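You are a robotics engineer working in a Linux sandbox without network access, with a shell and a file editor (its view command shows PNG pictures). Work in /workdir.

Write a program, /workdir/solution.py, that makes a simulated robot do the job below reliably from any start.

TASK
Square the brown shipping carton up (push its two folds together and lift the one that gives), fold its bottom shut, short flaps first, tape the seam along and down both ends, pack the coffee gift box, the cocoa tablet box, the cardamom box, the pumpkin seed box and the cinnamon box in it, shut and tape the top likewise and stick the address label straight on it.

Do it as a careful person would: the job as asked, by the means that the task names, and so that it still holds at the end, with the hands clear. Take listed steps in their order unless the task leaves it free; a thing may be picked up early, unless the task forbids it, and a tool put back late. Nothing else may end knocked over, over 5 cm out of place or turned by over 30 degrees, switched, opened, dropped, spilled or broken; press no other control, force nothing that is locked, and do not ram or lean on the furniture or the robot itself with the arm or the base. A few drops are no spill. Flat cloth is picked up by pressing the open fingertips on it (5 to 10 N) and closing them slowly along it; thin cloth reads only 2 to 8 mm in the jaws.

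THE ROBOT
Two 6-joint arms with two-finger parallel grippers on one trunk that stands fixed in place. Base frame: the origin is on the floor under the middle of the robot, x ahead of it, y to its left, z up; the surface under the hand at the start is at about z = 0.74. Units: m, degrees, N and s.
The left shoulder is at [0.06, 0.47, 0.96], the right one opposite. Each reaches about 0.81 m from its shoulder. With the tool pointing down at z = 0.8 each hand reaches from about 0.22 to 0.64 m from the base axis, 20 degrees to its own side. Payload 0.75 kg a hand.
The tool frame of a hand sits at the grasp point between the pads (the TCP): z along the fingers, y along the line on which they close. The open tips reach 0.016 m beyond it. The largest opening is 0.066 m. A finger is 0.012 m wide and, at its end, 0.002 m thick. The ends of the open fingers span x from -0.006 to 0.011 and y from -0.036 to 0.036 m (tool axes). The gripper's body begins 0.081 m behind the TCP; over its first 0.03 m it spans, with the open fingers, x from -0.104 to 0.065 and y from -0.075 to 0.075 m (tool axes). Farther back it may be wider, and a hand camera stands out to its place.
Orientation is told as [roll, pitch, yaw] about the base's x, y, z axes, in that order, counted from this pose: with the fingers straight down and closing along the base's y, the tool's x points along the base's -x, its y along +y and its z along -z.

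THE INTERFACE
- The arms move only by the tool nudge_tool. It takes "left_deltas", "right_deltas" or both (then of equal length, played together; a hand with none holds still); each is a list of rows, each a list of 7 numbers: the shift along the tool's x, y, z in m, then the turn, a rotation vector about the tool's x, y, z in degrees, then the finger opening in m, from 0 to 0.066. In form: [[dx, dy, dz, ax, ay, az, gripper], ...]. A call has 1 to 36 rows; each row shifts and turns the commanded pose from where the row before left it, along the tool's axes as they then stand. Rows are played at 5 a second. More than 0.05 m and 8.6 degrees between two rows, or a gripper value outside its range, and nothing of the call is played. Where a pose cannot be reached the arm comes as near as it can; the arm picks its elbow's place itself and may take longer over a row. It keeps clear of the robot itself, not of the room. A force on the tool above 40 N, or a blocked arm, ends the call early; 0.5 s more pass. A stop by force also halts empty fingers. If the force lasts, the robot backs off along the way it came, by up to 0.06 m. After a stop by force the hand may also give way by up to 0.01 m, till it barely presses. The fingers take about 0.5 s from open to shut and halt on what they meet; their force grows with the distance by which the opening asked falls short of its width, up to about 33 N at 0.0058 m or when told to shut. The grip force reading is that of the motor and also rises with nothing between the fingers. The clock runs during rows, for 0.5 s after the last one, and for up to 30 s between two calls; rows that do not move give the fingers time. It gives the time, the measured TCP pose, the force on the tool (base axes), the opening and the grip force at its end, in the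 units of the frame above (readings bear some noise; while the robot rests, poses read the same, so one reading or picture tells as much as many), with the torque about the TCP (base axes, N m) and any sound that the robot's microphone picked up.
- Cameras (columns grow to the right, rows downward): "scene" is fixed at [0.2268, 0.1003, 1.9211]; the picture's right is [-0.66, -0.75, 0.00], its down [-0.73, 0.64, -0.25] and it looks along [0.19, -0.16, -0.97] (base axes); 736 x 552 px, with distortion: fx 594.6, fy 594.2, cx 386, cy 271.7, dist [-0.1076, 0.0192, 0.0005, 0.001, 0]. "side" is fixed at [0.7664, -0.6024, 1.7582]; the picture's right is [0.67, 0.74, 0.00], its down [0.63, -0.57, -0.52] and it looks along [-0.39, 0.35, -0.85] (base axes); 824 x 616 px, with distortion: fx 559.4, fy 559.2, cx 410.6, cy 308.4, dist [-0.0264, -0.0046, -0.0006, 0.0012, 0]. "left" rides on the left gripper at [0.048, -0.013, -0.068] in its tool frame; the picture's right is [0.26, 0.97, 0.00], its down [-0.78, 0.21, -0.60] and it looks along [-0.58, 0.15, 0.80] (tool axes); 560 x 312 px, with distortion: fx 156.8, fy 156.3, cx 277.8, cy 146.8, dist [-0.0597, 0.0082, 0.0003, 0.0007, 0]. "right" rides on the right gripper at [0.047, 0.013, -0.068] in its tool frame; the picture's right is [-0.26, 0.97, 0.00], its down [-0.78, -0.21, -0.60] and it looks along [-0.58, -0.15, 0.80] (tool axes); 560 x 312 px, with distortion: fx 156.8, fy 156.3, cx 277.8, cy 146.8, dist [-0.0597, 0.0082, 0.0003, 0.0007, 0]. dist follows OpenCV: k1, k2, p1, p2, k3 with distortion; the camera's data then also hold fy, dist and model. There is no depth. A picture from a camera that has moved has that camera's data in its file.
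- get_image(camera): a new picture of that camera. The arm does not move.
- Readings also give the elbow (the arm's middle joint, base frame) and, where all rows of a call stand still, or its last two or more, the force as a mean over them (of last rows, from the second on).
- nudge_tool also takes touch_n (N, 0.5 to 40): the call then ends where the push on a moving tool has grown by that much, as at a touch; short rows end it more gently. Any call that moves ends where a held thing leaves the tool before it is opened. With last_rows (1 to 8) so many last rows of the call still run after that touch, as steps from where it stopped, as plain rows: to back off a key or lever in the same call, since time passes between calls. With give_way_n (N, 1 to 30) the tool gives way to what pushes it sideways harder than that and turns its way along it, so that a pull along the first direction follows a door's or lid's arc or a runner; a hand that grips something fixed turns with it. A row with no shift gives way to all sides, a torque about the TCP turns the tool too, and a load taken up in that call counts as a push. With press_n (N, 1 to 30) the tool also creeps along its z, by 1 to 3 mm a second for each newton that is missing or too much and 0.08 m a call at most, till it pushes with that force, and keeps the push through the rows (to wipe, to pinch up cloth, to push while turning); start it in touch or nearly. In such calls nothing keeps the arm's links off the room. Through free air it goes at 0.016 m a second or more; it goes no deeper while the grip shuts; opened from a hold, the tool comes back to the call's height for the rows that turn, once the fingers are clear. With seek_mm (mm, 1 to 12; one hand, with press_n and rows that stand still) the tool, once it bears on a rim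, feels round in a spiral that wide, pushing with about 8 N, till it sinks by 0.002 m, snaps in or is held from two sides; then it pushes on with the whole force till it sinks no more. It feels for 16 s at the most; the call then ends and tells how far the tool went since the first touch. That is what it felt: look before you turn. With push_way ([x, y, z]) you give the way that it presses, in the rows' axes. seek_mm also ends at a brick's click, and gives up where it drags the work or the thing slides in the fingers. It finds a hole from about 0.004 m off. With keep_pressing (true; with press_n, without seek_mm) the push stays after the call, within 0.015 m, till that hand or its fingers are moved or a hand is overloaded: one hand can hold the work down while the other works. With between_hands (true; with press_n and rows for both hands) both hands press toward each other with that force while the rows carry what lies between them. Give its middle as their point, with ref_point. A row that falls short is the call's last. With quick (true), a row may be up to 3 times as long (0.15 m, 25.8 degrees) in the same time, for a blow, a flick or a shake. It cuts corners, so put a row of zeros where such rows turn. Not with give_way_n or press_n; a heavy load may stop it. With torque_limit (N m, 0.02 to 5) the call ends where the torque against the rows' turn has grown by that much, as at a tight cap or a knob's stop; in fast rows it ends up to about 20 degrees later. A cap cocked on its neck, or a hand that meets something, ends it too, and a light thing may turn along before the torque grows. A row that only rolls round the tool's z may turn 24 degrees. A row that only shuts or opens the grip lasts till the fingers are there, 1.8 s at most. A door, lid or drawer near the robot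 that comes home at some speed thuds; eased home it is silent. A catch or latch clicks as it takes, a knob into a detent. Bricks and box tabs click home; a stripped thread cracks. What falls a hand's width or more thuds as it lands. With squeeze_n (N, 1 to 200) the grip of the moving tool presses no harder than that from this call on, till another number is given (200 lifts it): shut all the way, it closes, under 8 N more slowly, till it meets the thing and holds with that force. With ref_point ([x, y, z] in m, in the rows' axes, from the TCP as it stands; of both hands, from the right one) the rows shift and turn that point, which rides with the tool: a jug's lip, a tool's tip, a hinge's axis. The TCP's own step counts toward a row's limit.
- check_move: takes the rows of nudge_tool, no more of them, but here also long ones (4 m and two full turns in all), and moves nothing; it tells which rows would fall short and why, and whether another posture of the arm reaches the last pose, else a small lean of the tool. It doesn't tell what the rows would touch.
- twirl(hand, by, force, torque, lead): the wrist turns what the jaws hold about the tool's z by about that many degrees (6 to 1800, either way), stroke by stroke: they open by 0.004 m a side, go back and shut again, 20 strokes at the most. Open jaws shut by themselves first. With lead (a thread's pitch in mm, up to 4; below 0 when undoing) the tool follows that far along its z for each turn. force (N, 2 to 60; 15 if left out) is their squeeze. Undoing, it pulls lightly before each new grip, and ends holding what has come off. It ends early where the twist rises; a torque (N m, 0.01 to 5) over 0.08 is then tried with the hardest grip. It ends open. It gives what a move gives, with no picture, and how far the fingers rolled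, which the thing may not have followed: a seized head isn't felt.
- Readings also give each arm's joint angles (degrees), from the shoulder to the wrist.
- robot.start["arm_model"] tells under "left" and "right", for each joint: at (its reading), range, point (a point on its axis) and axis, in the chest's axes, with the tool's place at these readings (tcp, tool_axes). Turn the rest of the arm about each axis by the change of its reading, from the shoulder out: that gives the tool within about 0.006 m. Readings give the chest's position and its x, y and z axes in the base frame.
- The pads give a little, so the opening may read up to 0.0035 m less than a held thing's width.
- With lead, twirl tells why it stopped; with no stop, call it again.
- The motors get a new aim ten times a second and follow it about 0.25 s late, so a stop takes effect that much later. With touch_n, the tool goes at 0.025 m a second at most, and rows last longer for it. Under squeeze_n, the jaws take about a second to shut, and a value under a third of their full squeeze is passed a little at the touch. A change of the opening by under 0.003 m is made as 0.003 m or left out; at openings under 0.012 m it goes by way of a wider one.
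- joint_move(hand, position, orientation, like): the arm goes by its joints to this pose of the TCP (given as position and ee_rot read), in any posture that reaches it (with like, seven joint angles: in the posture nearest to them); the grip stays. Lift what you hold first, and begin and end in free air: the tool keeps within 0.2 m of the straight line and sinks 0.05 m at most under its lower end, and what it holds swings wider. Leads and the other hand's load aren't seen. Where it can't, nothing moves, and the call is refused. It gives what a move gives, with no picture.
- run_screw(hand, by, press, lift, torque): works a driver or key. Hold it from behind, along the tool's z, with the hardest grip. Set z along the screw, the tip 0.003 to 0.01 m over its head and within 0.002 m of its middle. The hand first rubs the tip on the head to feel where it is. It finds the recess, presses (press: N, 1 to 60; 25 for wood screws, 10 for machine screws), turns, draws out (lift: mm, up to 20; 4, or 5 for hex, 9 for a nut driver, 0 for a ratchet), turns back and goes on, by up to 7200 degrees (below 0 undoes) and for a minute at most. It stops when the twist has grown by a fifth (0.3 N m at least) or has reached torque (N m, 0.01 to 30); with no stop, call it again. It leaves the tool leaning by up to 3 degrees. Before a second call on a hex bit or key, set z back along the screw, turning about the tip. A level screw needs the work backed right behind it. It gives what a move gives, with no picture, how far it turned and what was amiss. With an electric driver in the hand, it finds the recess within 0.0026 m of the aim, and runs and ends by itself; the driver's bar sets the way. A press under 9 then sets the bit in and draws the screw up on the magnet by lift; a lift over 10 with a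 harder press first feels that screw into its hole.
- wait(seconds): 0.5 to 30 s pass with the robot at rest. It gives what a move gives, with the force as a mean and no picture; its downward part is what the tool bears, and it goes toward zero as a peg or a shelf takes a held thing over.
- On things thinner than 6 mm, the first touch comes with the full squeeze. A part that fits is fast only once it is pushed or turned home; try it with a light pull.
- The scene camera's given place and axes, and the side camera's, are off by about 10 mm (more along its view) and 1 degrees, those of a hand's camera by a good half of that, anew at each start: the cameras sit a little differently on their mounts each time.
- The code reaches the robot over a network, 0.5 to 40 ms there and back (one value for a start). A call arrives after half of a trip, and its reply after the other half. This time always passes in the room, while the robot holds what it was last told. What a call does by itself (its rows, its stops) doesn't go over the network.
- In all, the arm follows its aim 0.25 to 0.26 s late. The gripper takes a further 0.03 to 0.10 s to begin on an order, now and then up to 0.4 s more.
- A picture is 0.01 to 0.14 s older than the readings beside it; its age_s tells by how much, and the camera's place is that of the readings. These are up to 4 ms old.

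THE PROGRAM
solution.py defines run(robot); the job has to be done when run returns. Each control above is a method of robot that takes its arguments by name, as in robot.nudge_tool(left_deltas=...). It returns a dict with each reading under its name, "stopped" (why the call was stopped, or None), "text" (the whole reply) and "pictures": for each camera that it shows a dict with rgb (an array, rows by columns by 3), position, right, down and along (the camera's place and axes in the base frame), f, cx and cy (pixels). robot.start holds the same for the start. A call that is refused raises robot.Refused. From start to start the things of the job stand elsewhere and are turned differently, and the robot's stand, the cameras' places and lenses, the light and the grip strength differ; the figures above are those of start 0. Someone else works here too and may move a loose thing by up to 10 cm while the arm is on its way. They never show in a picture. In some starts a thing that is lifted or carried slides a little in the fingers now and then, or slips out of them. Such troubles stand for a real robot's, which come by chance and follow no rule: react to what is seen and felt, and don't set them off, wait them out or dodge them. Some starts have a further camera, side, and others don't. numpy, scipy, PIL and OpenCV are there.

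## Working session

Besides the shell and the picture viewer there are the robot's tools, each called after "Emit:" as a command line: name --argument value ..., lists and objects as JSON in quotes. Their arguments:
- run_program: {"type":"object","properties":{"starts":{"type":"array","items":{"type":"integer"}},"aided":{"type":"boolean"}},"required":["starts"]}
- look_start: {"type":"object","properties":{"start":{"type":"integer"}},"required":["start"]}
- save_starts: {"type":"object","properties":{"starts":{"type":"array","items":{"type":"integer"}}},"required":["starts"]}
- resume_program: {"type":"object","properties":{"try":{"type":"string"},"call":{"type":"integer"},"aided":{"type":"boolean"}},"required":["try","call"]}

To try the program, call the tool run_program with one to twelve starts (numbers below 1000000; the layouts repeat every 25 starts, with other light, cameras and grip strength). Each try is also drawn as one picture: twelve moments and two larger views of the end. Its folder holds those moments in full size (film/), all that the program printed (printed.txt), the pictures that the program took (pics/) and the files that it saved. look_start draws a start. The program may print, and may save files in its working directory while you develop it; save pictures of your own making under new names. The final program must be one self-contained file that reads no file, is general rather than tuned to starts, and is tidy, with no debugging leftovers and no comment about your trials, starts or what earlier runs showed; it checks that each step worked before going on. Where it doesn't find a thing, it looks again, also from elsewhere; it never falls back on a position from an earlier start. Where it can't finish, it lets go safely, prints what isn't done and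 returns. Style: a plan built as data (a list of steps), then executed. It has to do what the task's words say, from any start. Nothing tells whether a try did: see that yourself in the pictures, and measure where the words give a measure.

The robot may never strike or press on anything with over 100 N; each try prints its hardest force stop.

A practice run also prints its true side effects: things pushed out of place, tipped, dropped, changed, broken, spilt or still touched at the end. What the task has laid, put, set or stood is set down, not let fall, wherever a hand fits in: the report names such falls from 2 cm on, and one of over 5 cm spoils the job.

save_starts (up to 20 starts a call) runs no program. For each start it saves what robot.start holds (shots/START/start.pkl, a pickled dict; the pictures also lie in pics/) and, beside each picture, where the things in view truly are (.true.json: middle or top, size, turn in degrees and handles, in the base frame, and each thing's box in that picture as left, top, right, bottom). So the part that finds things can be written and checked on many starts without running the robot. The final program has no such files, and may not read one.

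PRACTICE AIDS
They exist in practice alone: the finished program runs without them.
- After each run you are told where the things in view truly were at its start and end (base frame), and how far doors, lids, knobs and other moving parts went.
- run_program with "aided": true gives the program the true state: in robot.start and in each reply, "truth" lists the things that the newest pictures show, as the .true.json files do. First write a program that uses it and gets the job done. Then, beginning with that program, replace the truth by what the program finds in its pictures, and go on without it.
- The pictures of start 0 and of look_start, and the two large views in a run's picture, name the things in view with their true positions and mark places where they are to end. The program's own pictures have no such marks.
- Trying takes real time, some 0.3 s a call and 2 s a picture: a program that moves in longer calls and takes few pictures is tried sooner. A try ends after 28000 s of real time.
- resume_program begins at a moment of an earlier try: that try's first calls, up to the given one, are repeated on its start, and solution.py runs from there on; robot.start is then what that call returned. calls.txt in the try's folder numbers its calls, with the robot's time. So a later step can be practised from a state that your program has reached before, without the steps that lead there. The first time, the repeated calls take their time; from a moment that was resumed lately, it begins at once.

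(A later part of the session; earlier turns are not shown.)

```bash
cd /workdir; cat src/e_job.py src/f_square.py src/g_fold.py
```

```text
# --------------------------------------------------------------------------- the job and its survey

SURVEY = ((0, 35, 75, 55, 80, 115), (-5, 10, 120, 65, 80, -30), (50, 45, 45, 0, 95, 15),
          (45, 0, 130, 25, 10, -20), (80, 55, 30, -45, 105, -100), (80, 5, 125, -65, 55, -75))
FOUND = 0.55  # this share of a thing's outline has to match


class Job:
    """The robot and what is known of the things."""

    def __init__(self, robot):
        self.rig = Rig(robot)
        self.eyes = Eyes(self.rig)
        self.near_edge = None
        self.site = None  # of the carton, once it stands
        self.gun_pose = None  # in which the gun was taken, while it is held
        self.carton = Shape(lying_carton, ("card", "table"), (0.45, 0, 0, 2), LOOSE + (0,))
        self.loose = {"tape gun": Shape(lying_gun, ("red", "not red"), (0.45, 0, 0), LOOSE),
                      "address label": Shape(lying_label, ("white", "not white"), (0.45, 0, 0), LOOSE),
                      **{name: Shape(partial(lying_box, box.size), ("not table", "table"), (0.45, 0, 0), LOOSE)
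                         for name, box in BOXES.items()}}  # what lies on the table

    def obstacles(self, names):
        """The blocks that those loose things take up; the label stands for its feeder."""
        bulk = {"address label": standing_feeder, "tape gun": partial(lying_gun, blocks=GUN_BULK)}
        return np.vstack([np.zeros((0, 4, 3))] + [bulk.get(name, self.loose[name].build)(*self.loose[name].value) for name in names])

    def room_for(self, site, *hands):
        """The nearest site to that one at which the carton, and hands in those poses, are clear of the loose things."""
        blocks = np.vstack([site.shape((0,) * 4).blocks] + [placed(hand_blocks(pose.gap), pose.p, pose.R) for pose in hands])
        shifts = grid(np.arange(-0.03, 0.035, 0.01), np.arange(-0.08, 0.125, 0.01), [0])
        room = clearance(blocks, self.obstacles(self.loose), shifts)
        return site._replace(centre=site.centre + shifts[np.argmin(np.linalg.norm(shifts, axis=1) - 5 * np.minimum(room, 0.015))])

    def inspect(self, expected):
        """Look at the carton from above and from both hands, and fit its expected shape to what they show."""
        self.rig.swing(*(Pose(vec(0.29, -0.02 - 0.33 * arm.sign, 1.09), rot_z(68 * arm.sign) @ DOWN, OPEN)
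                         for arm in self.rig.arms.values()))
        views = [self.eyes.look(camera) for camera in ("scene", *SIDES)]
        near = np.arange(-0.12, 0.125, 0.01)
        search(views[0], expected, grid(near, near) + expected.value[:2], expected.yaw + np.arange(-32, 33, 4), 0.01)
        sightings = fit([(view, expected) for view in views], [expected, *(view.guesses[-1] for view in views[1:])], (10, 5, 3))
        report(self, expected, views, sightings)
        require(match(sightings) > 0.4, "the carton does not look as it should")
        self.carton = expected
        return expected.value

    def inspect_at(self, site, flaps, *doubt):
        """Inspect the standing carton; returns the angles of its upper flaps."""
        x, y, yaw, opening, *flaps = self.inspect(site.shape(flaps, *doubt))
        self.site = Site(vec(x, y, 0), yaw, site.level, opening)
        return vec(*flaps)

    def glance(self, flaps=(90,) * 4):
        """Follow up from above where the standing carton has slid to; returns the view."""
        view, shape = self.eyes.look(), self.site.shape(flaps, (0.02, 0.02, 5, 1, 0, 0, 0, 0))
        sightings = fit([(view, shape)], [shape], (16, 8, 3))
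        report(self, shape, [view], sightings)
        require(match(sightings) > 0.4, "the carton is not where it was")
        self.site, self.carton = Site(shape.centre, shape.yaw, self.site.level, shape.value[3]), shape
        return view

    def spot(self, view, name, known):
        """Look for a loose thing all over the table, but where the carton and the known things are; returns its match."""
        shape, taken = self.loose[name], [self.carton.blocks, self.obstacles(known)]
        if name in BOXES:
            spots = spots_of(view, "not table", TABLE + BOXES[name].size[2], taken, self.near_edge)
            return search(view, shape, spots, np.arange(0, 180, 12), 0.006, BOXES[name].colour)
        if name == "tape gun":
            return search(view, shape, spots_of(view, "red", 0.78, taken, self.near_edge), np.arange(0, 360, 8), 0.008)
        return search(view, shape, spots_of(view, "white", 0.815, taken, self.near_edge), np.arange(90, 270, 8), 0.006)

    def update(self, view):
        """Follow up the loose things, the clearest first; returns the names of those that the view does not show."""
        before = {name: shape.value.copy() for name, shape in self.loose.items()}
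        known = [name for name, shape in self.loose.items() if match(fit([(view, shape)], [shape], (5, 3))) > FOUND]
        for least in (0.8, 0.65, FOUND):
            for name in self.loose:
                if name not in known and self.spot(view, name, known) > least:
                    known.append(name)
        for name, shape in self.loose.items():
            put(shape, shape.value if name in known else before[name])
        return [name for name in self.loose if name not in known]

    def hover_over(self, name, arm, grasp, height):
        """Bring the hand over a loose thing, wherever it has been put meanwhile; returns the pose in which to take it."""
        shape, move = self.loose[name], partial(self.rig.swing_one, arm)
        for _ in range(5):
            aimed, before = grasp(shape), shape.value.copy()
            move([backed(aimed, 0.12), backed(aimed, height)])
            self.rig.settle(arm.side)
            view = self.eyes.look(arm.side)
            sightings = fit([(view, shape)], [shape], (14, 7, 3))
            seen(self, name, view, sightings)
            if match(sightings) < 0.4:
                put(shape, before)
                move([backed(aimed, 0.12), PARKED])
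                self.update(self.eyes.look())
            elif norm(grasp(shape).p - aimed.p) < 0.015 and norm(rotvec(grasp(shape).R.T @ aimed.R)) < 15:
                put(shape, shape.value)
                return grasp(shape)
        raise Trouble(f"the {name} is not to be found")


def survey(job):
    """Find the things and, from pictures of them in many postures, the faults of the arms and cameras."""
    rig, eyes = job.rig, job.eyes
    for _ in range(3):
        rig.swing(PARKED, PARKED)
        before = eyes.look()
        job.near_edge = table_edge(before)
        spots = grid(np.arange(0.3, 0.62, 0.015), np.arange(-0.2, 0.3, 0.015))
        if search(before, job.carton, spots, np.arange(-44, 45, 4), 0.012) < 0.4:
            continue
        missing = job.update(before)
        views = []
        for side in SIDES:
            for q in SURVEY:
                rig.swing(**{side: Posture(q)})
                views.append(eyes.look(side))
            rig.swing(**{side: PARKED})
        after = eyes.look()
        marks = [job.carton] + [shape for name, shape in job.loose.items() if name not in missing]
        marks = [shape for shape in marks
                 if match([Sighting(after, shape, 3)]) > 0.8 * match([Sighting(before, shape, 3)])]
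        if job.carton in marks and calibrate(job, views, after, marks):
            job.near_edge = table_edge(after)
            job.update(after)
            return
    raise Trouble("the flat carton is not to be seen clearly")


def calibrate(job, views, scene, marks):
    arms, fingers = job.rig.arms.values(), [(view, Fingers()) for view in views]
    fit(fingers, [arm.mount for arm in arms], (22, 12, 5))
    guesses = [job.eyes.scene, *marks, *(guess for arm in arms for guess in (arm.offsets, arm.seat))]
    fit([(view, job.carton) for view in views] + [(scene, shape) for shape in marks], guesses, (36, 20, 10))
    guesses += [arm.mount for arm in arms] + [view.guesses[-1] for view in views]
    sightings = fit([(view, shape) for view in views + [scene] for shape in marks] + fingers, guesses, (6, 3))
    return all(match([s for s in sightings if s.view.arm is arm and s.shape is job.carton]) > 0.5 for arm in arms)


# --------------------------------------------------------------------------- squaring the carton up

def open_carton(job):
    """Push the folds of the flat carton together and lift the right one, so that the creases give."""
    rig = job.rig
    rig.swing(PARKED, PARKED)
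    origin, axes = job.carton.centre, rot_z(job.carton.yaw)
    shift = np.clip(origin[1] + 0.06, 0.02, 0.15)  # lets both hands reach when the walls stand
    outward = max(0.335 - (origin + axes @ vec(-0.1, -0.076, 0))[0], 0)  # leaves room for a hand at the near flaps

    def hand(way, y, z, lean, x):
        return tips_at(origin + axes @ vec(x - 0.015, way * y, TABLE + z),
                       axes @ aim(vec(0, -way * sin(lean), -cos(lean)), x=way * Y), 0.04)

    def at_folds(left_out, left_z, right_out, right_z, lean=15):
        return hand(1, LENGTH / 2 + left_out, left_z, lean, 0), hand(-1, LENGTH / 2 + WIDTH + right_out, right_z, lean, 0)

    def opened(angle, x, slack=0):
        slid, share = shift * ramp(angle, 30, 90), ramp(angle, 35, 85)
        return (hand(1, LENGTH / 2 - 0.06 * share * cos(angle) + slack - slid, 0.06 * share * sin(angle), 15 + 13 * share, x),
                hand(-1, LENGTH / 2 + WIDTH * cos(angle) + 0.002 + slid, WIDTH * sin(angle) - 0.02 * share, 15 + 5 * share, x))

    rig.swing(*at_folds(-0.01, 0.12, -0.01, 0.12, 5))
    rig.move(*at_folds(-0.005, 0.03, -0.005, 0.035, 5))
    rig.settle()
    rig.follow([at_folds(0, 0.018, 0, 0.022, 5), at_folds(0.017, 0.015, 0.017, 0.018, 5), at_folds(0.017, -0.001, 0.017, -0.002, 5),
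                at_folds(-0.002, 0, -0.009, 0.001)], step=0.005, rest=3)
    forces('push')
    rig.follow([at_folds(-0.002, 0.002, -push, z) for push, z in ((0.02, 0.014), (0.03, 0.026), (0.037, 0.038), (0.042, 0.05))], step=0.003)
    forces('lift')
    angles('lift')
    rig.follow([opened(angle, outward * ramp(angle, 35, 85)) for angle in (25, 35, 45, 55, 65, 75, 85, 92)], step=0.008)
    angles('top')
    rig.follow([opened(angle, outward, 0.02) for angle in (80, 65, 50, 35)], step=0.012)
    angles('back')
    rig.back_off(0.15)
    *_, opening = job.inspect(Shape(lying_carton, ("card", "table"), (*(origin + outward * axes[:, 0])[:2], job.carton.yaw, 24),
                                    LOOSE + (12,)))
    require(opening > 15, "the carton has stayed flat")


def stand_carton_up(job):
    """Take the carton by its upper bottom flap and stand it on its top flaps."""
    rig, (_, _, yaw, opening) = job.rig, job.carton.value
    origin, axes = job.carton.centre + TABLE * Z, rot_z(yaw)
    site = job.room_for(Site(vec(0.41, -0.04, 0), 105, ON_FLAPS, opening))
    edge, grip = (LONG_HINGE + FLAP) * X, vec(-0.101, -0.095, SHEET + WIDTH * sin(opening))

    def raised(angle, pitch, gap=0):
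        return Pose(origin + axes @ (edge + rot_y(angle) @ (grip - edge)), axes @ rot_y(pitch) @ aim(heading(32), y=-Z), gap)

    def carried(angle, lift):
        """The flap gives under the carton's weight, so the fingers turn ahead of it."""
        pose, share = raised(angle, angle + 7), ramp(angle, 24, 80)
        foot, turn = origin + axes @ edge, rot_z((site.yaw - 90 - yaw) * share)
        shift = site.at(0, -WIDTH / 2, -edge[0]) - foot
        return Pose(foot + shift * share + turn @ (pose.p - foot) + lift * Z, turn @ pose.R, 0)

    ready = backed(raised(0, 45, OPEN), 0.06)
    rig.swing(right=[shifted(ready, 0.08 * Z), ready])
    rig.settle("right")
    rig.move(right=[raised(0, 45, OPEN), raised(8, 40, 0.05), raised(16, 34, 0.03), raised(24, 32)], step=0.012, rest=4)
    angles('pinch %.4f'%rig.right.gap)
    require(0.001 < rig.right.gap < 0.006, "the flap is not between the fingers")
    rig.move(right=[carried(55, 0.02), carried(72, 0.04), carried(90, 0.04)], step=0.015, turn=4, rest=3, by_joints=True)
    angles('hang')
    rig.move(right=carried(90, -0.003), step=0.006)
    angles('up')
    rig.grip(right=0.03)
    angles('down')
    rig.move(right=backed(rig.right.goal, 0.09))
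    job.inspect_at(site._replace(opening=28), (0,) * 4, (0.02, 0.02, 6, 8, 4, 4, 4, 4))


def pinching_short_flaps(site, up, gap):
    return [Pose(site.at(way * LENGTH / 2, way * 0.01, up), aim(site.across * sin(tilt) - Z * cos(tilt), x=-site.across), gap)
            for way, tilt in ((1, 12), (-1, 18))]


def pinch_flaps(rig, pinching):
    """Bring both hands down over two standing flaps and close them."""
    rig.swing(*(backed(pose, 0.07) for pose in pinching(0.113, 0.04)))
    rig.settle()
    rig.move(*pinching(0.113, 0.04), step=0.012)
    rig.grip(left=0, right=0)
    require(all(0.001 < arm.gap < 0.006 for arm in rig.arms.values()), "a flap is not between the fingers")


def set_down(rig, pinching):
    rig.move(*pinching(0.106, 0), step=0.005)
    rig.grip(left=0.03, right=0.03)
    rig.back_off(0.07)


def square_carton(job):
    """Hold the carton by its short flaps and bend it past square, as it springs back."""
    rig = job.rig
    pinch_flaps(rig, partial(pinching_short_flaps, job.site))
    square = job.room_for(Site(vec(0.41, -0.015, 0), 92, ON_FLAPS))
    past = job.room_for(Site(square.centre, 88, ON_FLAPS, 143))
    stages = [vec(*site.centre, site.yaw, site.opening) for site in (job.site, square, past, square)]
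    for one, other in zip(stages, stages[1:]):
        rig.follow([pinching_short_flaps(Site(v[:3], v[3], ON_FLAPS, v[4]), 0.128, 0) for v in np.linspace(one, other, 5)],
                   step=0.012, turn=5)
        angles('stage')
    set_down(rig, partial(pinching_short_flaps, square))
    job.inspect_at(square._replace(opening=86), (0,) * 4, (0.02, 0.02, 6, 10, 4, 4, 4, 4))
    require(abs(job.site.opening - 90) < 12, "the carton is not square")


# --------------------------------------------------------------------------- folding flaps

WORK_SITE = Site(vec(0.42, -0.03, 0), 157, ON_FLAPS)


def on_flap(hinge, outward, angle, radius, off):
    """A point so far off the outer face of a flap that is folded in by that angle."""
    return hinge + radius * (Z * cos(angle) - outward * sin(angle)) + (off + SHEET / 2) * (outward * cos(angle) + Z * sin(angle))


def on_short_flap(site, way, angle, radius, pitch, off=0, across=0, gap=0):
    """Fingertips on the short flap at the left hand's end (way 1) or at the right hand's (way -1)."""
    point = on_flap(site.at(way * LENGTH / 2, across, SHORT_HINGE), way * site.along, angle, radius,
                    off + 0.005 * abs(sin(pitch - angle)))
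    return tips_at(point, pointing(yaw_of(-way * site.along), pitch, -1), gap)


def come_down_to(rig, poses, height=0.06):
    rig.swing(*(pose and shifted(pose, height * Z) for pose in poses))
    rig.move(*poses)
    rig.settle(*(side for side, pose in zip(SIDES, poses) if pose))


def fold_bottom_short_flaps(job):
    """Fold both short flaps in, and then far down into the carton so that they stay level."""
    rig, site = job.rig, job.site

    def astride(angle, off=0):
        """One finger stays outside the front flap and so keeps the carton square."""
        return [on_short_flap(site, way, angle, 0.065, 70, off, -WIDTH / 2, 0.03) for way in (1, -1)]

    def midway(angle, radius, pitch, off=0):
        return [on_short_flap(site, way, angle, radius, pitch, off) for way in (1, -1)]

    come_down_to(rig, astride(0, 0.025))
    rig.follow([astride(angle) for angle in (0, 15, 30, 45, 60, 75, 88)], step=0.006)
    angles('in')
    rig.follow([astride(angle) for angle in (70, 50, 30, 15)], step=0.012)
    rig.back_off(0.07)
    angles('out')
    come_down_to(rig, midway(30, 0.06, 68, 0.012))
    stroke = [midway(*stage) for stage in ((50, 0.06, 72), (70, 0.06, 78), (90, 0.055, 82), (110, 0.05, 86),
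                                           (140, 0.045, 92), (160, 0.045, 98), (175, 0.045, 103), (190, 0.045, 104))]
    rig.follow(stroke, step=0.007)
    angles('deep')
    rig.follow(stroke[4::-1], step=0.012)
    rig.back_off(0.08)
    flaps = job.inspect_at(site._replace(opening=90), (0, 0, 90, 90))


def pinching_long_flaps(site, up, gap):
    return [Pose(site.at(way * along, way * WIDTH / 2, up), aim(-Z * cos(tilt) - site.along * sin(tilt), x=way * site.along), gap)
            for way, along, tilt in ((1, 0.042, 30), (-1, 0.03, 0))]


def move_carton(job, site, flaps):
    """Carry the carton by its long flaps to the site, unless it stands there."""
    rig, start, end = job.rig, job.site, job.room_for(site)
    if norm(end.centre - start.centre) < 0.012 and abs(end.yaw - start.yaw) < 4:
        return
    pinch_flaps(rig, partial(pinching_long_flaps, start))
    rig.follow([pinching_long_flaps(Site(v[:3], v[3], site.level), 0.129, 0)
                for v in np.linspace((*start.centre, start.yaw), (*end.centre, end.yaw), 6)], step=0.012, turn=5)
    set_down(rig, partial(pinching_long_flaps, end))
    job.inspect_at(end, flaps)
    require(abs(job.site.yaw - end.yaw) < 8, "the carton has not turned")


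def leaning(site, back, out):
    """The left hand's axes, with its wrist by these angles toward the robot's end of the seam and toward the back wall."""
    return aim(-Z - tan(back) * site.along - tan(out) * site.across, y=site.across)


def on_long_flaps(site, angle, along, off=0):
    """The left fingertips on the back flap, so far along the seam, and the right ones on the middle of the front flap."""
    back, front = (on_flap(site.at(at, way * WIDTH / 2, LONG_HINGE), way * site.across, angle, 0.06, off + 0.003)
                   for way, at in ((1, along), (-1, 0)))
    return (tips_at(back, leaning(site, 35, np.interp(angle, (0, 45, 90), (28, 22, 10))), 0),
            tips_at(front, pointing(site.yaw - 90, 56), 0))


def on_seam(site, up, along=0, across=0, gap=0.05, back=48, out=0):
    """The left fingertips on both sides of the seam."""
    return tips_at(site.at(along, across, LONG_HINGE + up), leaning(site, back, out), gap)


def fold_long_flaps(job, along=0, held=0):
    """Fold both long flaps down, and leave the left hand holding them; it may hold the back one at some angle already."""
    rig, site = job.rig, job.site
    back, front = on_long_flaps(site, 0, along, 0.018)
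    come_down_to(rig, (None if held else back, front))
    rig.follow([(on_long_flaps(site, max(angle, held), along)[0], on_long_flaps(site, angle, along)[1])
                for angle in (0, 15, 30, 45, 60, 75, 90, 100)], step=0.006)
    angles('long')
    aside, along = tips_at(site.at(along / 2 - 0.035, -0.045, LONG_HINGE - 0.015), pointing(site.yaw - 90, 56), 0), max(along, 0.03)
    rig.move(on_seam(site, -0.015, along, 0.02, 0, 40, 10), aside, step=0.006)
    rig.move(left=on_seam(site, -0.005, along, 0, 0.05, 44, 10), step=0.006, rest=3)
    rig.move(left=on_seam(site, -0.022, along), step=0.006)
    rig.move(right=backed(aside, 0.12), step=0.015)
    rig.move(left=on_seam(site, -0.027, along), step=0.006)
    log('tips',mm(rig.left.tips-site.at(along,0,LONG_HINGE)))
    require(rig.left.tips[2] < site.level + LONG_HINGE + 0.012, "the long flaps do not lie flat")
```

```bash
cd /workdir; cat src/h_tape.py src/i_pack.py src/j_label.py src/z_plan.py
```

```text
# --------------------------------------------------------------------------- the tape gun

GRIP = Pose(vec(0.045, 0, 0), DOWN @ rot_z(180))  # the tool on the gun's handle
ROLLER, ROLLER_RADIUS = vec(0.23, -0.028, 0), 0.02
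HANGING_HIGH, HANGING_LOW = Posture((20, 0, 65, 0, 25, 0), 0), Posture((20, 0, 118, 0, -28, 0), 0)


def on_gun(arm, gun):
    """The pose in which to take the lying gun, as near to its direction as the wrist rolls."""
    point = gun.centre + GRIP.p[0] * heading(gun.yaw) + (GUN_LEVEL - 0.002) * Z
    return Pose(point, rot_z(min(wrap(gun.yaw), yaw_of(point - arm.shoulder) - 11)) @ GRIP.R, 0.055)


def rolling_up(arm, grasp):
    """Poses that stand the gun up on its roller, since held level it would twist out of the fingers."""
    yaw, foot, poses, pitch = yaw_of(grasp.R[:, 0]), vec(0.193, -0.036, -0.029), [], 0
    for roll, least in ((0, 12), (6, 24), (16, 34), (30, 42), (45, 48), (60, 52), (75, 56), (90, 60)):
        for pitch in range(max(pitch, least), 90):
            axes = rot_z(yaw) @ rot_y(pitch) @ rot_x(roll)
            drawn = foot[0] * (1 - cos(pitch)) + (grasp.p[0] - 0.4) * ramp(roll, 0, 30)
            pose = Pose(grasp.p + (rot_z(yaw) - axes) @ foot - drawn * heading(yaw), axes @ GRIP.R, 0)
            if -173 < arm.joints_for(pose, vec(0, 0, 0, 45, 90, -170))[5] < 0:
                break
        poses.append(pose)
    return poses


def with_roller_at(point, yaw, pitch, slip=(0,) * 6):
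    """The tool's pose with the roller at the point and the handle rising from it toward yaw."""
    axes = rot_z(yaw + 180) @ rot_x(90) @ rot_z(-pitch)
    return Pose(point - axes @ (ROLLER - GRIP.p + slip[:3]), axes @ rotation(slip[3:]).T @ GRIP.R, 0)


def take_gun(job):
    rig, arm = job.rig, job.rig.right
    grasp = job.hover_over("tape gun", arm, partial(on_gun, arm), 0.07)
    rig.move(right=backed(grasp, 0.033), step=0.012)
    rig.move(right=grasp, step=0.008)
    rig.settle("right")
    rig.grip(right=0)
    inhand('shut')
    require(0.017 < arm.gap < 0.025, "the gun's handle is not between the fingers")
    job.gun_pose = grasp
    rising = rolling_up(arm, grasp)
    rig.move(right=rising, step=0.012, turn=4)
    inhand('rolled')
    rig.move(right=shifted(rising[-1], 0.07 * Z))
    rig.settle("right")
    inhand('up')
    rig.move(right=with_roller_at(vec(0.48, -0.4, 1), 165, 75), step=0.02, turn=5)
    rig.move(right=[HANGING_HIGH, HANGING_LOW], step=0.02, turn=5, by_joints=True)
    rig.settle("right")
    inhand('low')


def held_gun(tool, *slip):
    axes = tool.R @ GRIP.R.T @ rotation(slip[3:])
    return placed(GUN_TAPE, tool.p + axes @ (slip[:3] - GRIP.p), axes)


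def measure_slip(job):
    """Show the gun to the left hand's camera; returns how it is shifted and turned in the fingers."""
    rig, site = job.rig, job.site
    rig.move(right=with_roller_at(site.at(-0.18, 0, 0.1), site.yaw, 85), step=0.015)
    rig.settle("right")
    gun = Shape(partial(held_gun, rig.right.pose), ("tape", "not tape"), (0, 0, 0, 0, 3, 0), (0.007, 0.003, 0.004, 1, 5, 2))
    views = job.glance(), job.eyes.look("left")
    sightings = fit([(view, gun) for view in views], [gun], (24, 12, 5, 3))
    inhand('measured %s %s' % (mm((rotation(gun.value[3:]) @ (gun.value[:3] - GRIP.p + ROLLER)) @ GRIP.R), ['%.2f' % match([s]) for s in sightings]))
    require(match(sightings) > 0.2, "the tape gun does not hang as it should")
    return gun.value


def pressing(site, slip, along, up, pitch, push, weight):
    """The pose that holds the roller at a place by the seam, leaning on it with a push along the seam and a weight."""
    force, loose = vec(push, -weight), vec(-sin(pitch + 9), cos(pitch + 9))  # the handle gives this way in the fingers
    bend = force @ loose / 280
    along, up = vec(along, up) + force / 500 + bend * loose
    return with_roller_at(site.at(along, 0, up), site.yaw, pitch - np.degrees(bend / 0.187), slip)


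def beside_seam(site, up):
    return tips_at(site.at(0.02, 0.066, LONG_HINGE + up), aim(-Z - 0.75 * site.across - 0.7 * site.along, y=site.across), 0)


def tape_seam(job):
    """Roll the tape up the far end, along the seam and down the near end, and cut it."""
    rig, slip = job.rig, measure_slip(job)
    end, top = LENGTH / 2 + 0.022, LONG_HINGE + 0.022

    def roll(*stages):
        for stage in stages:
            rig.move(right=pressing(job.site, slip, *stage), step=0.004, turn=3, rest=0)
            rolled('', stage)

    rig.move(right=pressing(job.site, slip, -end - 0.025, 0.006, 85, 0, 0), step=0.012)
    rig.settle("right")
    del rig.sounds[:]
    roll((-end, 0.01, 84, 5, 0), (-end, top - 0.024, 82, 5, -6), (0.005 - end, top - 0.007, 80, 4, -5),
         (0.018 - end, top, 78, 2.5, -1), (-0.1, top, 76, 2, 5), (-0.085, top, 76, 2, 6))
    require("rip" in rig.sounds, "the tape has not caught on the carton")
    site = job.site
    rig.move(left=shifted(rig.left.goal, 0.065 * Z), step=0.008)
    rig.move(left=[on_seam(site, 0.04, 0.03, 0.066, 0, 32, 20), beside_seam(site, 0.04)])
    rig.move(left=beside_seam(site, -0.019), step=0.008)
    roll((-0.04, top, 66, 3, 6), (0.02, top, 52, 2.5, 5), (0.07, top, 40, 2, 5))
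    job.glance()
    mark('far', 'x')
    roll((0.105, top, 32, 1, 5), (0.12, top, 30, 0, 4.5), (end - 0.009, top - 0.005, 30, -2, 3.5),
         (end - 0.001, top - 0.016, 30, -4, 2), (end, top - 0.03, 30, -5.5, 2), (end, 0.018, 30, -5.5, 2))
    for pitch in range(40, 75, 8):
        if "snap" not in rig.sounds:
            roll((end, 0.018, pitch, -5, -1))
    require("snap" in rig.sounds, "the tape has not been cut")
    rig.move(right=[pressing(job.site, slip, end + 0.045, up, 60, 0, 0) for up in (0.018, 0.13)], step=0.01)
    rig.move(left=backed(beside_seam(site, 0.02), 0.08))


def put_gun_back(job):
    rig, arm, site = job.rig, job.rig.right, job.site
    rig.swing(left=PARKED)
    rig.move(right=with_roller_at(flat(site.at(-0.03, -0.12, 0)) + 1.01 * Z, site.yaw, 80), step=0.02, turn=5)
    rig.move(right=[HANGING_LOW, HANGING_HIGH], step=0.02, turn=5, by_joints=True)
    rising = rolling_up(arm, job.gun_pose)
    rig.move(right=[with_roller_at(vec(0.48, -0.4, 1), 165, 75), shifted(rising[-1], 0.07 * Z)], step=0.02, turn=5)
    rig.settle("right")
    inhand('over')
    rig.move(right=rising[::-1] + [shifted(job.gun_pose, 0.002 * Z, 0)], step=0.012, turn=4)
    inhand('laid')
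    rig.grip(right=0.055)
    rig.move(right=backed(arm.goal, 0.12), step=0.015)
    job.gun_pose = None
    arm.trim[:] = 0


# --------------------------------------------------------------------------- turning over and packing

def on_long_walls(site, grip, roll, squeeze):
    """Open fingertips on both long walls, at grip (along, up) from their middle before the carton was rolled by that angle."""
    turn, pitch = rotation(-roll * site.across), roll / 10  # the fingertips hold only end on
    return [tips_at(site.at(0, way * (WIDTH / 2 - squeeze), 0) + turn @ (grip[0] * site.along + grip[1] * Z),
                    turn @ aim(-way * site.across * cos(pitch) + site.along * sin(pitch), x=site.along), 0.05)
            for way in (1, -1)]


def roll_carton(job, site, grip):
    """Press the carton between both hands, and roll it a quarter turn to stand at that site."""
    rig, start, end = job.rig, job.site, job.room_for(site, *on_long_walls(site, grip, 90, -0.015))

    def held(roll, lift, squeeze=0.004):
        share, level = roll / 90, (start if roll < 45 else end).level
        site = Site(start.centre + share * (end.centre - start.centre), start.yaw + share * wrap(end.yaw - start.yaw),
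                    level + lift * (0.97 - level))
        return on_long_walls(site, grip, roll, squeeze)

    rig.swing(*map(Arm.start_of, rig.arms.values(), zip(held(0, 1, -0.03), held(0, 0), held(45, 1), held(90, 1), held(90, 0))))
    rig.move(*held(0, 0, -0.02))
    rig.settle()
    rig.move(*held(0, 0), step=0.004, rest=2)
    forces('squeezed'); angles()
    rig.follow([held(roll, lift) for roll, lift in ((0, 0.3), (8, 0.7), (20, 1), (35, 1))], step=0.012, turn=5)
    forces('rolled'); angles()
    rig.follow([held(roll, lift) for roll, lift in ((50, 1), (70, 1), (82, 0.7), (90, 0.25))], step=0.012, turn=5)
    forces('rolled'); angles()
    rig.move(*held(90, 0), step=0.005)
    forces('down'); angles()
    rig.move(*held(90, 0, -0.025), step=0.008)
    rig.move(*held(90, 1, -0.04))
    job.inspect_at(end, (90 if end.level == ON_END else 0,) * 4, (0.02, 0.02, 6, 0, 4, 4, 4, 4))


Slot = namedtuple("Slot", "along across height roll pitches")  # the hand leans so as to fit between the flaps
FLOOR = TABLE + 2 * SHEET
PLATE = span((-0.3, -0.7, TABLE), (0.17, 0.7, 0.83))  # on which the arms stand


def holding_box(size, slot, pitch, centre, axes):
    """The tool's pose on a box with this centre and these axes; a negative pitch leans as a positive, the hand turned round."""
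    fingers = aim(-Z * cos(pitch) - X * sin(abs(pitch)), x=X if pitch >= 0 else -X)
    return Pose(centre + axes @ vec(-0.15 * slot.along, 0, size[2] / 2 - 0.007), axes @ fingers, min(size[1] + 0.016, OPEN))


def on_box(job, arm, name, slot, box):
    """The pose in which to take the lying box, from whichever end suits the arm and the things around."""
    size = 2 * np.linalg.norm(box.blocks[0, 1:], axis=1)
    around = np.vstack([job.obstacles(job.loose.keys() - {name}), job.carton.blocks, [PLATE]])

    def merit(pose):
        q = np.array([arm.joints_for(arm.eased(backed(pose, height))) for height in (0, 0.07)])
        freedom = min((q - JOINT_MIN).min(), (JOINT_MAX - q).min(), q[:, 4].min(), 25) - abs(q[0, 5]) / 30
        room = clearance(placed(hand_blocks(pose.gap), pose.p, pose.R)[6:], around)[0]
        return freedom + 2000 * min(room, 0.015) - 1000 * max(arm.reach(pose) - REACH, 0)

    return max((holding_box(size, slot, pitch, box.blocks[0, 0], rot_z(box.yaw + turn))
                for pitch in slot.pitches for turn in (0, 180)), key=merit)


def pack_box(job, name, slot):
    """Take a box from the table and set it down in its slot in the carton."""
    rig, box = job.rig, job.loose[name]
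    arm, size = rig.left if box.centre[1] > 0 else rig.right, BOXES[name].size
    move, site, outward = partial(rig.move_one, arm), job.site, np.sign(slot.across) * job.site.across
    grasp = job.hover_over(name, arm, partial(on_box, job, arm, name, slot), 0.07)
    move(backed(grasp, 0.035), step=0.012)
    rig.settle(arm.side)
    move(grasp, step=0.008)
    rig.grip(**{arm.side: 0})
    move(shifted(grasp, 0.05 * Z, 0), step=0.012)
    boxlog(name, arm, 'lifted')
    require(abs(arm.gap - size[1]) < 0.006, f"the {name} is not between the fingers")

    centre = flat(site.at(slot.along, slot.across, 0))
    centre[2] = FLOOR + slot.height + (size[1] * sin(slot.roll) + size[2] * cos(slot.roll)) / 2
    pitch = min(slot.pitches, key=lambda pitch: abs(sin(pitch) + grasp.R[2, 0]))
    down = holding_box(size, slot, pitch, centre, rot_z(site.yaw) @ rot_x(-np.sign(slot.across) * slot.roll))._replace(gap=0)
    inward = -np.sign(slot.along) * site.along
    way_in = [Pose(vec(*(down.p + aside * outward + ahead * inward)[:2], max(z, down.p[2] + 0.012)), down.R, 0)
              for aside, ahead, z in ((-0.02, 0.025, 1), (-0.01, 0.02, 0.945), (0.005, 0.015, 0.9), (0.005, 0.012, 0.86),
                                      (-0.008, 0.006, 0.835), (-0.006, 0, 0.815), (0, 0, 0))]
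    high = Pose(flat(grasp.p) + Z, grasp.R, 0)
    rig.swing_one(arm, [high, way_in[0]])
    rig.settle(arm.side)
    boxlog(name, arm, 'over')
    require(abs(arm.gap - size[1]) < 0.006, f"the {name} has slipped from the fingers")
    move(way_in[1:], step=0.01)
    boxlog(name, arm, 'in')
    move(down, step=0.005, rest=2)
    boxlog(name, arm, 'down')
    rig.grip(**{arm.side: grasp.gap})
    boxlog(name, arm, 'open')
    move([pose._replace(gap=grasp.gap) for pose in way_in[::-1]], step=0.012)
    boxlog(name, arm, 'out')
    del job.loose[name]
    arm.trim[:] = 0
    rig.swing_one(arm, [high, PARKED])
    job.glance((0,) * 4)


def fold_top_short_flaps(job, along):
    """Fold both short flaps in, wedge them with the right hand, and shut the back flap on them with the left."""
    rig, site = job.rig, job.site
    upright = aim(site.across * sin(6) - Z * cos(6), x=-site.across)

    def folded(angle, off=0):
        far = on_flap(site.at(-LENGTH / 2, 0.015, SHORT_HINGE), -site.along, angle, 0.06, off)
        return (on_short_flap(site, 1, angle, np.interp(angle, (30, 90), (0.06, 0.045)), 57, off),
                tips_at(far + OPEN / 2 * site.along, upright, OPEN))

    def wedge(along, across, up, gap=OPEN):
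        return tips_at(site.at(along, across, SHORT_HINGE + up), upright, gap)

    def trapping(angle, off=0):
        return on_long_flaps(site, angle, along, off)[0]

    come_down_to(rig, folded(0, 0.02))
    rig.follow([folded(angle) for angle in (0, 15, 30, 45, 60, 75, 90, 108)], step=0.006)
    angles('both')
    rig.move(folded(124)[0], [wedge(-0.015, -0.01, -0.022), wedge(0, -0.025, -0.026)], step=0.005)
    angles('wedge')
    forces('wedge')
    rig.move(left=[folded(90)[0], backed(folded(90)[0], 0.04), shifted(backed(folded(90)[0], 0.04), 0.09 * Z)], step=0.012)
    angles('left out')
    rig.move(left=[shifted(trapping(0, 0.02), 0.06 * Z), trapping(0, 0.02)], step=0.015)
    rig.move(left=[trapping(angle) for angle in (0, 15, 30, 45)], step=0.006)
    angles('trap')
    rig.move(left=[trapping(angle) for angle in (60, 75, 90, 100)], step=0.006)
    angles('trap')
    rig.grip(right=0.02)
    angles('narrow')
    rig.move(right=[wedge(0, -0.025, 0.04, 0.02), wedge(-0.02, -0.04, 0.13, 0)], step=0.01)
    angles('right out')


# --------------------------------------------------------------------------- the label

LABEL_LENGTH, LABEL_BITE, LABEL_ACROSS = 0.114, 0.013, 0.04


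def pinching_label(point, yaw, pitch, gap=0):
    """The fingertips one above the other at the point, pointing toward yaw."""
    return tips_at(point, aim(heading(yaw) * cos(pitch) - Z * sin(pitch), y=-Z), gap)


def label_end(label):
    return label.blocks[0, 0] + (LABEL_LENGTH / 2 - LABEL_BITE) * heading(label.yaw)


def take_label(job):
    rig, arm, label = job.rig, job.rig.left, job.loose["address label"]
    job.hover_over("address label", arm, lambda shape: tips_at(label_end(shape), pointing(shape.yaw + 180, 55, -1), OPEN), 0.06)
    back, grasp = heading(label.yaw), pinching_label(label_end(label), label.yaw + 180, 20, 0.03)
    ready = shifted(grasp, 0.035 * back)
    rig.swing(left=[arm.start_of([shifted(ready, 0.06 * Z), ready, grasp])])
    rig.move(left=ready)
    rig.settle("left")
    rig.move(left=grasp, step=0.008)
    rig.settle("left")
    labellog('at')
    rig.grip(left=0)
    rig.move(left=[shifted(grasp, drawn * back + up * Z, 0) for drawn, up in ((0.02, 0.02), (0.06, 0.07))], step=0.005)
    rig.move(left=shifted(grasp, 0.08 * back + 0.16 * Z, 0), step=0.015)
    labellog('up')


def sloping_label(z, x, y, yaw, slope):
    """The label, from the point at which it is pinched."""
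    axes = rot_z(yaw) @ rot_y(slope)
    return block(vec(x, y, z) + (LABEL_LENGTH / 2 - LABEL_BITE) * axes[:, 0], axes, (LABEL_LENGTH / 2, 0.038, 0.0002))[None]


def rubbing(site, along, across, up):
    return tips_at(site.at(along, across, LONG_HINGE + SHEET / 2 + up), pointing(site.yaw - 90, 58), 0)


def stick_label(job):
    """Lay the label down beside the seam, free end first, and rub it on."""
    rig, arm, site = job.rig, job.rig.left, job.site
    free, yaw, offset = LABEL_LENGTH - LABEL_BITE, site.yaw - 180, 0 * Z

    def laying(slope, up=0, back=0, gap=0):
        point = site.at(free * cos(slope) - LABEL_LENGTH / 2 + back, LABEL_ACROSS, LONG_HINGE + 0.004 + free * sin(slope) + up)
        return pinching_label(point - offset, yaw, 28, gap)

    rig.move(left=shifted(laying(39), 0.05 * Z + 0.1 * site.across), step=0.02, turn=5)
    rig.move(left=laying(39, 0.025))
    rig.settle("left")
    view = job.glance()
    label = Shape(partial(sloping_label, arm.tips[2]), ("white", "not white"), (*arm.tips[:2], yaw, 39), (0.008, 0.008, 8, 3))
    sightings = fit([(view, label)], [label], (12, 6, 3))
    log('held', mm(label.centre - flat(arm.tips)), label.value[2:] - (yaw, 0), match(sightings)); cv2.imwrite('im_held.png', draw(view, [label])[:, :, ::-1])
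    labellog('held')
    require(match(sightings) > 0.4, "the label is not between the fingers")
    site, offset = job.site, label.centre - flat(arm.tips)
    yaw += site.yaw - 180 - label.yaw
    rig.move(left=laying(39, 0.015), step=0.006)
    rig.settle("left")
    labellog('aimed')
    for slope in (39, 33, 25, 15, 5, 0):
        rig.move(left=laying(slope), step=0.004)
        labellog(slope)
    snap('left'); snap('scene')
    rig.swing(right=rubbing(site, -0.048, LABEL_ACROSS, 0.06))
    rig.move(right=[rubbing(site, -0.048, LABEL_ACROSS, -0.008), rubbing(site, 0.015, LABEL_ACROSS, -0.008)], step=0.006)
    labellog('rubbed'); angles(); snap('left')
    rig.grip(left=0.008)
    labellog('open'); snap('left')
    rig.move(left=laying(0, 0.003, 0.03, 0.008), step=0.003)
    labellog('drawn'); angles(); snap('left')
    rig.move(left=laying(0, 0.06, 0.06, 0.008))
    rig.move(right=rubbing(site, 0.053, LABEL_ACROSS, -0.008), step=0.006)
    rig.move(right=rubbing(site, 0.053, LABEL_ACROSS, 0.1))
    labellog('end'); angles(); snap('left')
    rig.swing(PARKED, PARKED)
    snap('scene')


# --------------------------------------------------------------------------- the plan

PLAN = [("survey", survey),
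        ("open", open_carton),
        ("stand", stand_carton_up),
        ("square", square_carton),
        ("shorts", fold_bottom_short_flaps),
        ("turn", move_carton, WORK_SITE, (0, 0, 90, 90)),
        ("longs", fold_long_flaps),
        ("gun1", take_gun),
        ("tape1", tape_seam),
        ("gunback1", put_gun_back),
        ("flip1", roll_carton, Site(vec(0.4, -0.025, 0), 162, ON_END), (-0.025, 0.012)),
        ("flip2", roll_carton, Site(vec(0.4, 0, 0), 157, ON_BOTTOM), (-0.036, 0.025)),
        ("topack", move_carton, Site(vec(0.4, 0, 0), 157, ON_BOTTOM), (0,) * 4),
        ("coffee", pack_box, "coffee gift box", Slot(-0.056, -0.038, 0, 22, (23, -17))),
        ("cocoa", pack_box, "cocoa tablet box", Slot(0.056, -0.038, 0, 22, (0,))),
        ("cardamom", pack_box, "cardamom box", Slot(0.045, 0.036, 0, 20, (6,))),
        ("pumpkin", pack_box, "pumpkin seed box", Slot(-0.052, 0.036, 0, 20, (23, -20))),
        ("cinnamon", pack_box, "cinnamon box", Slot(-0.052, 0.03, 0.032, 16, (21, -20))),
        ("towork", move_carton, WORK_SITE._replace(level=ON_BOTTOM), (0,) * 4),
        ("shorts2", fold_top_short_flaps, 0.06),
        ("longs2", fold_long_flaps, 0.06, 100),
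        ("gun2", take_gun),
        ("tape2", tape_seam),
        ("gunback2", put_gun_back),
        ("address", take_label),
        ("stick", stick_label)]
```

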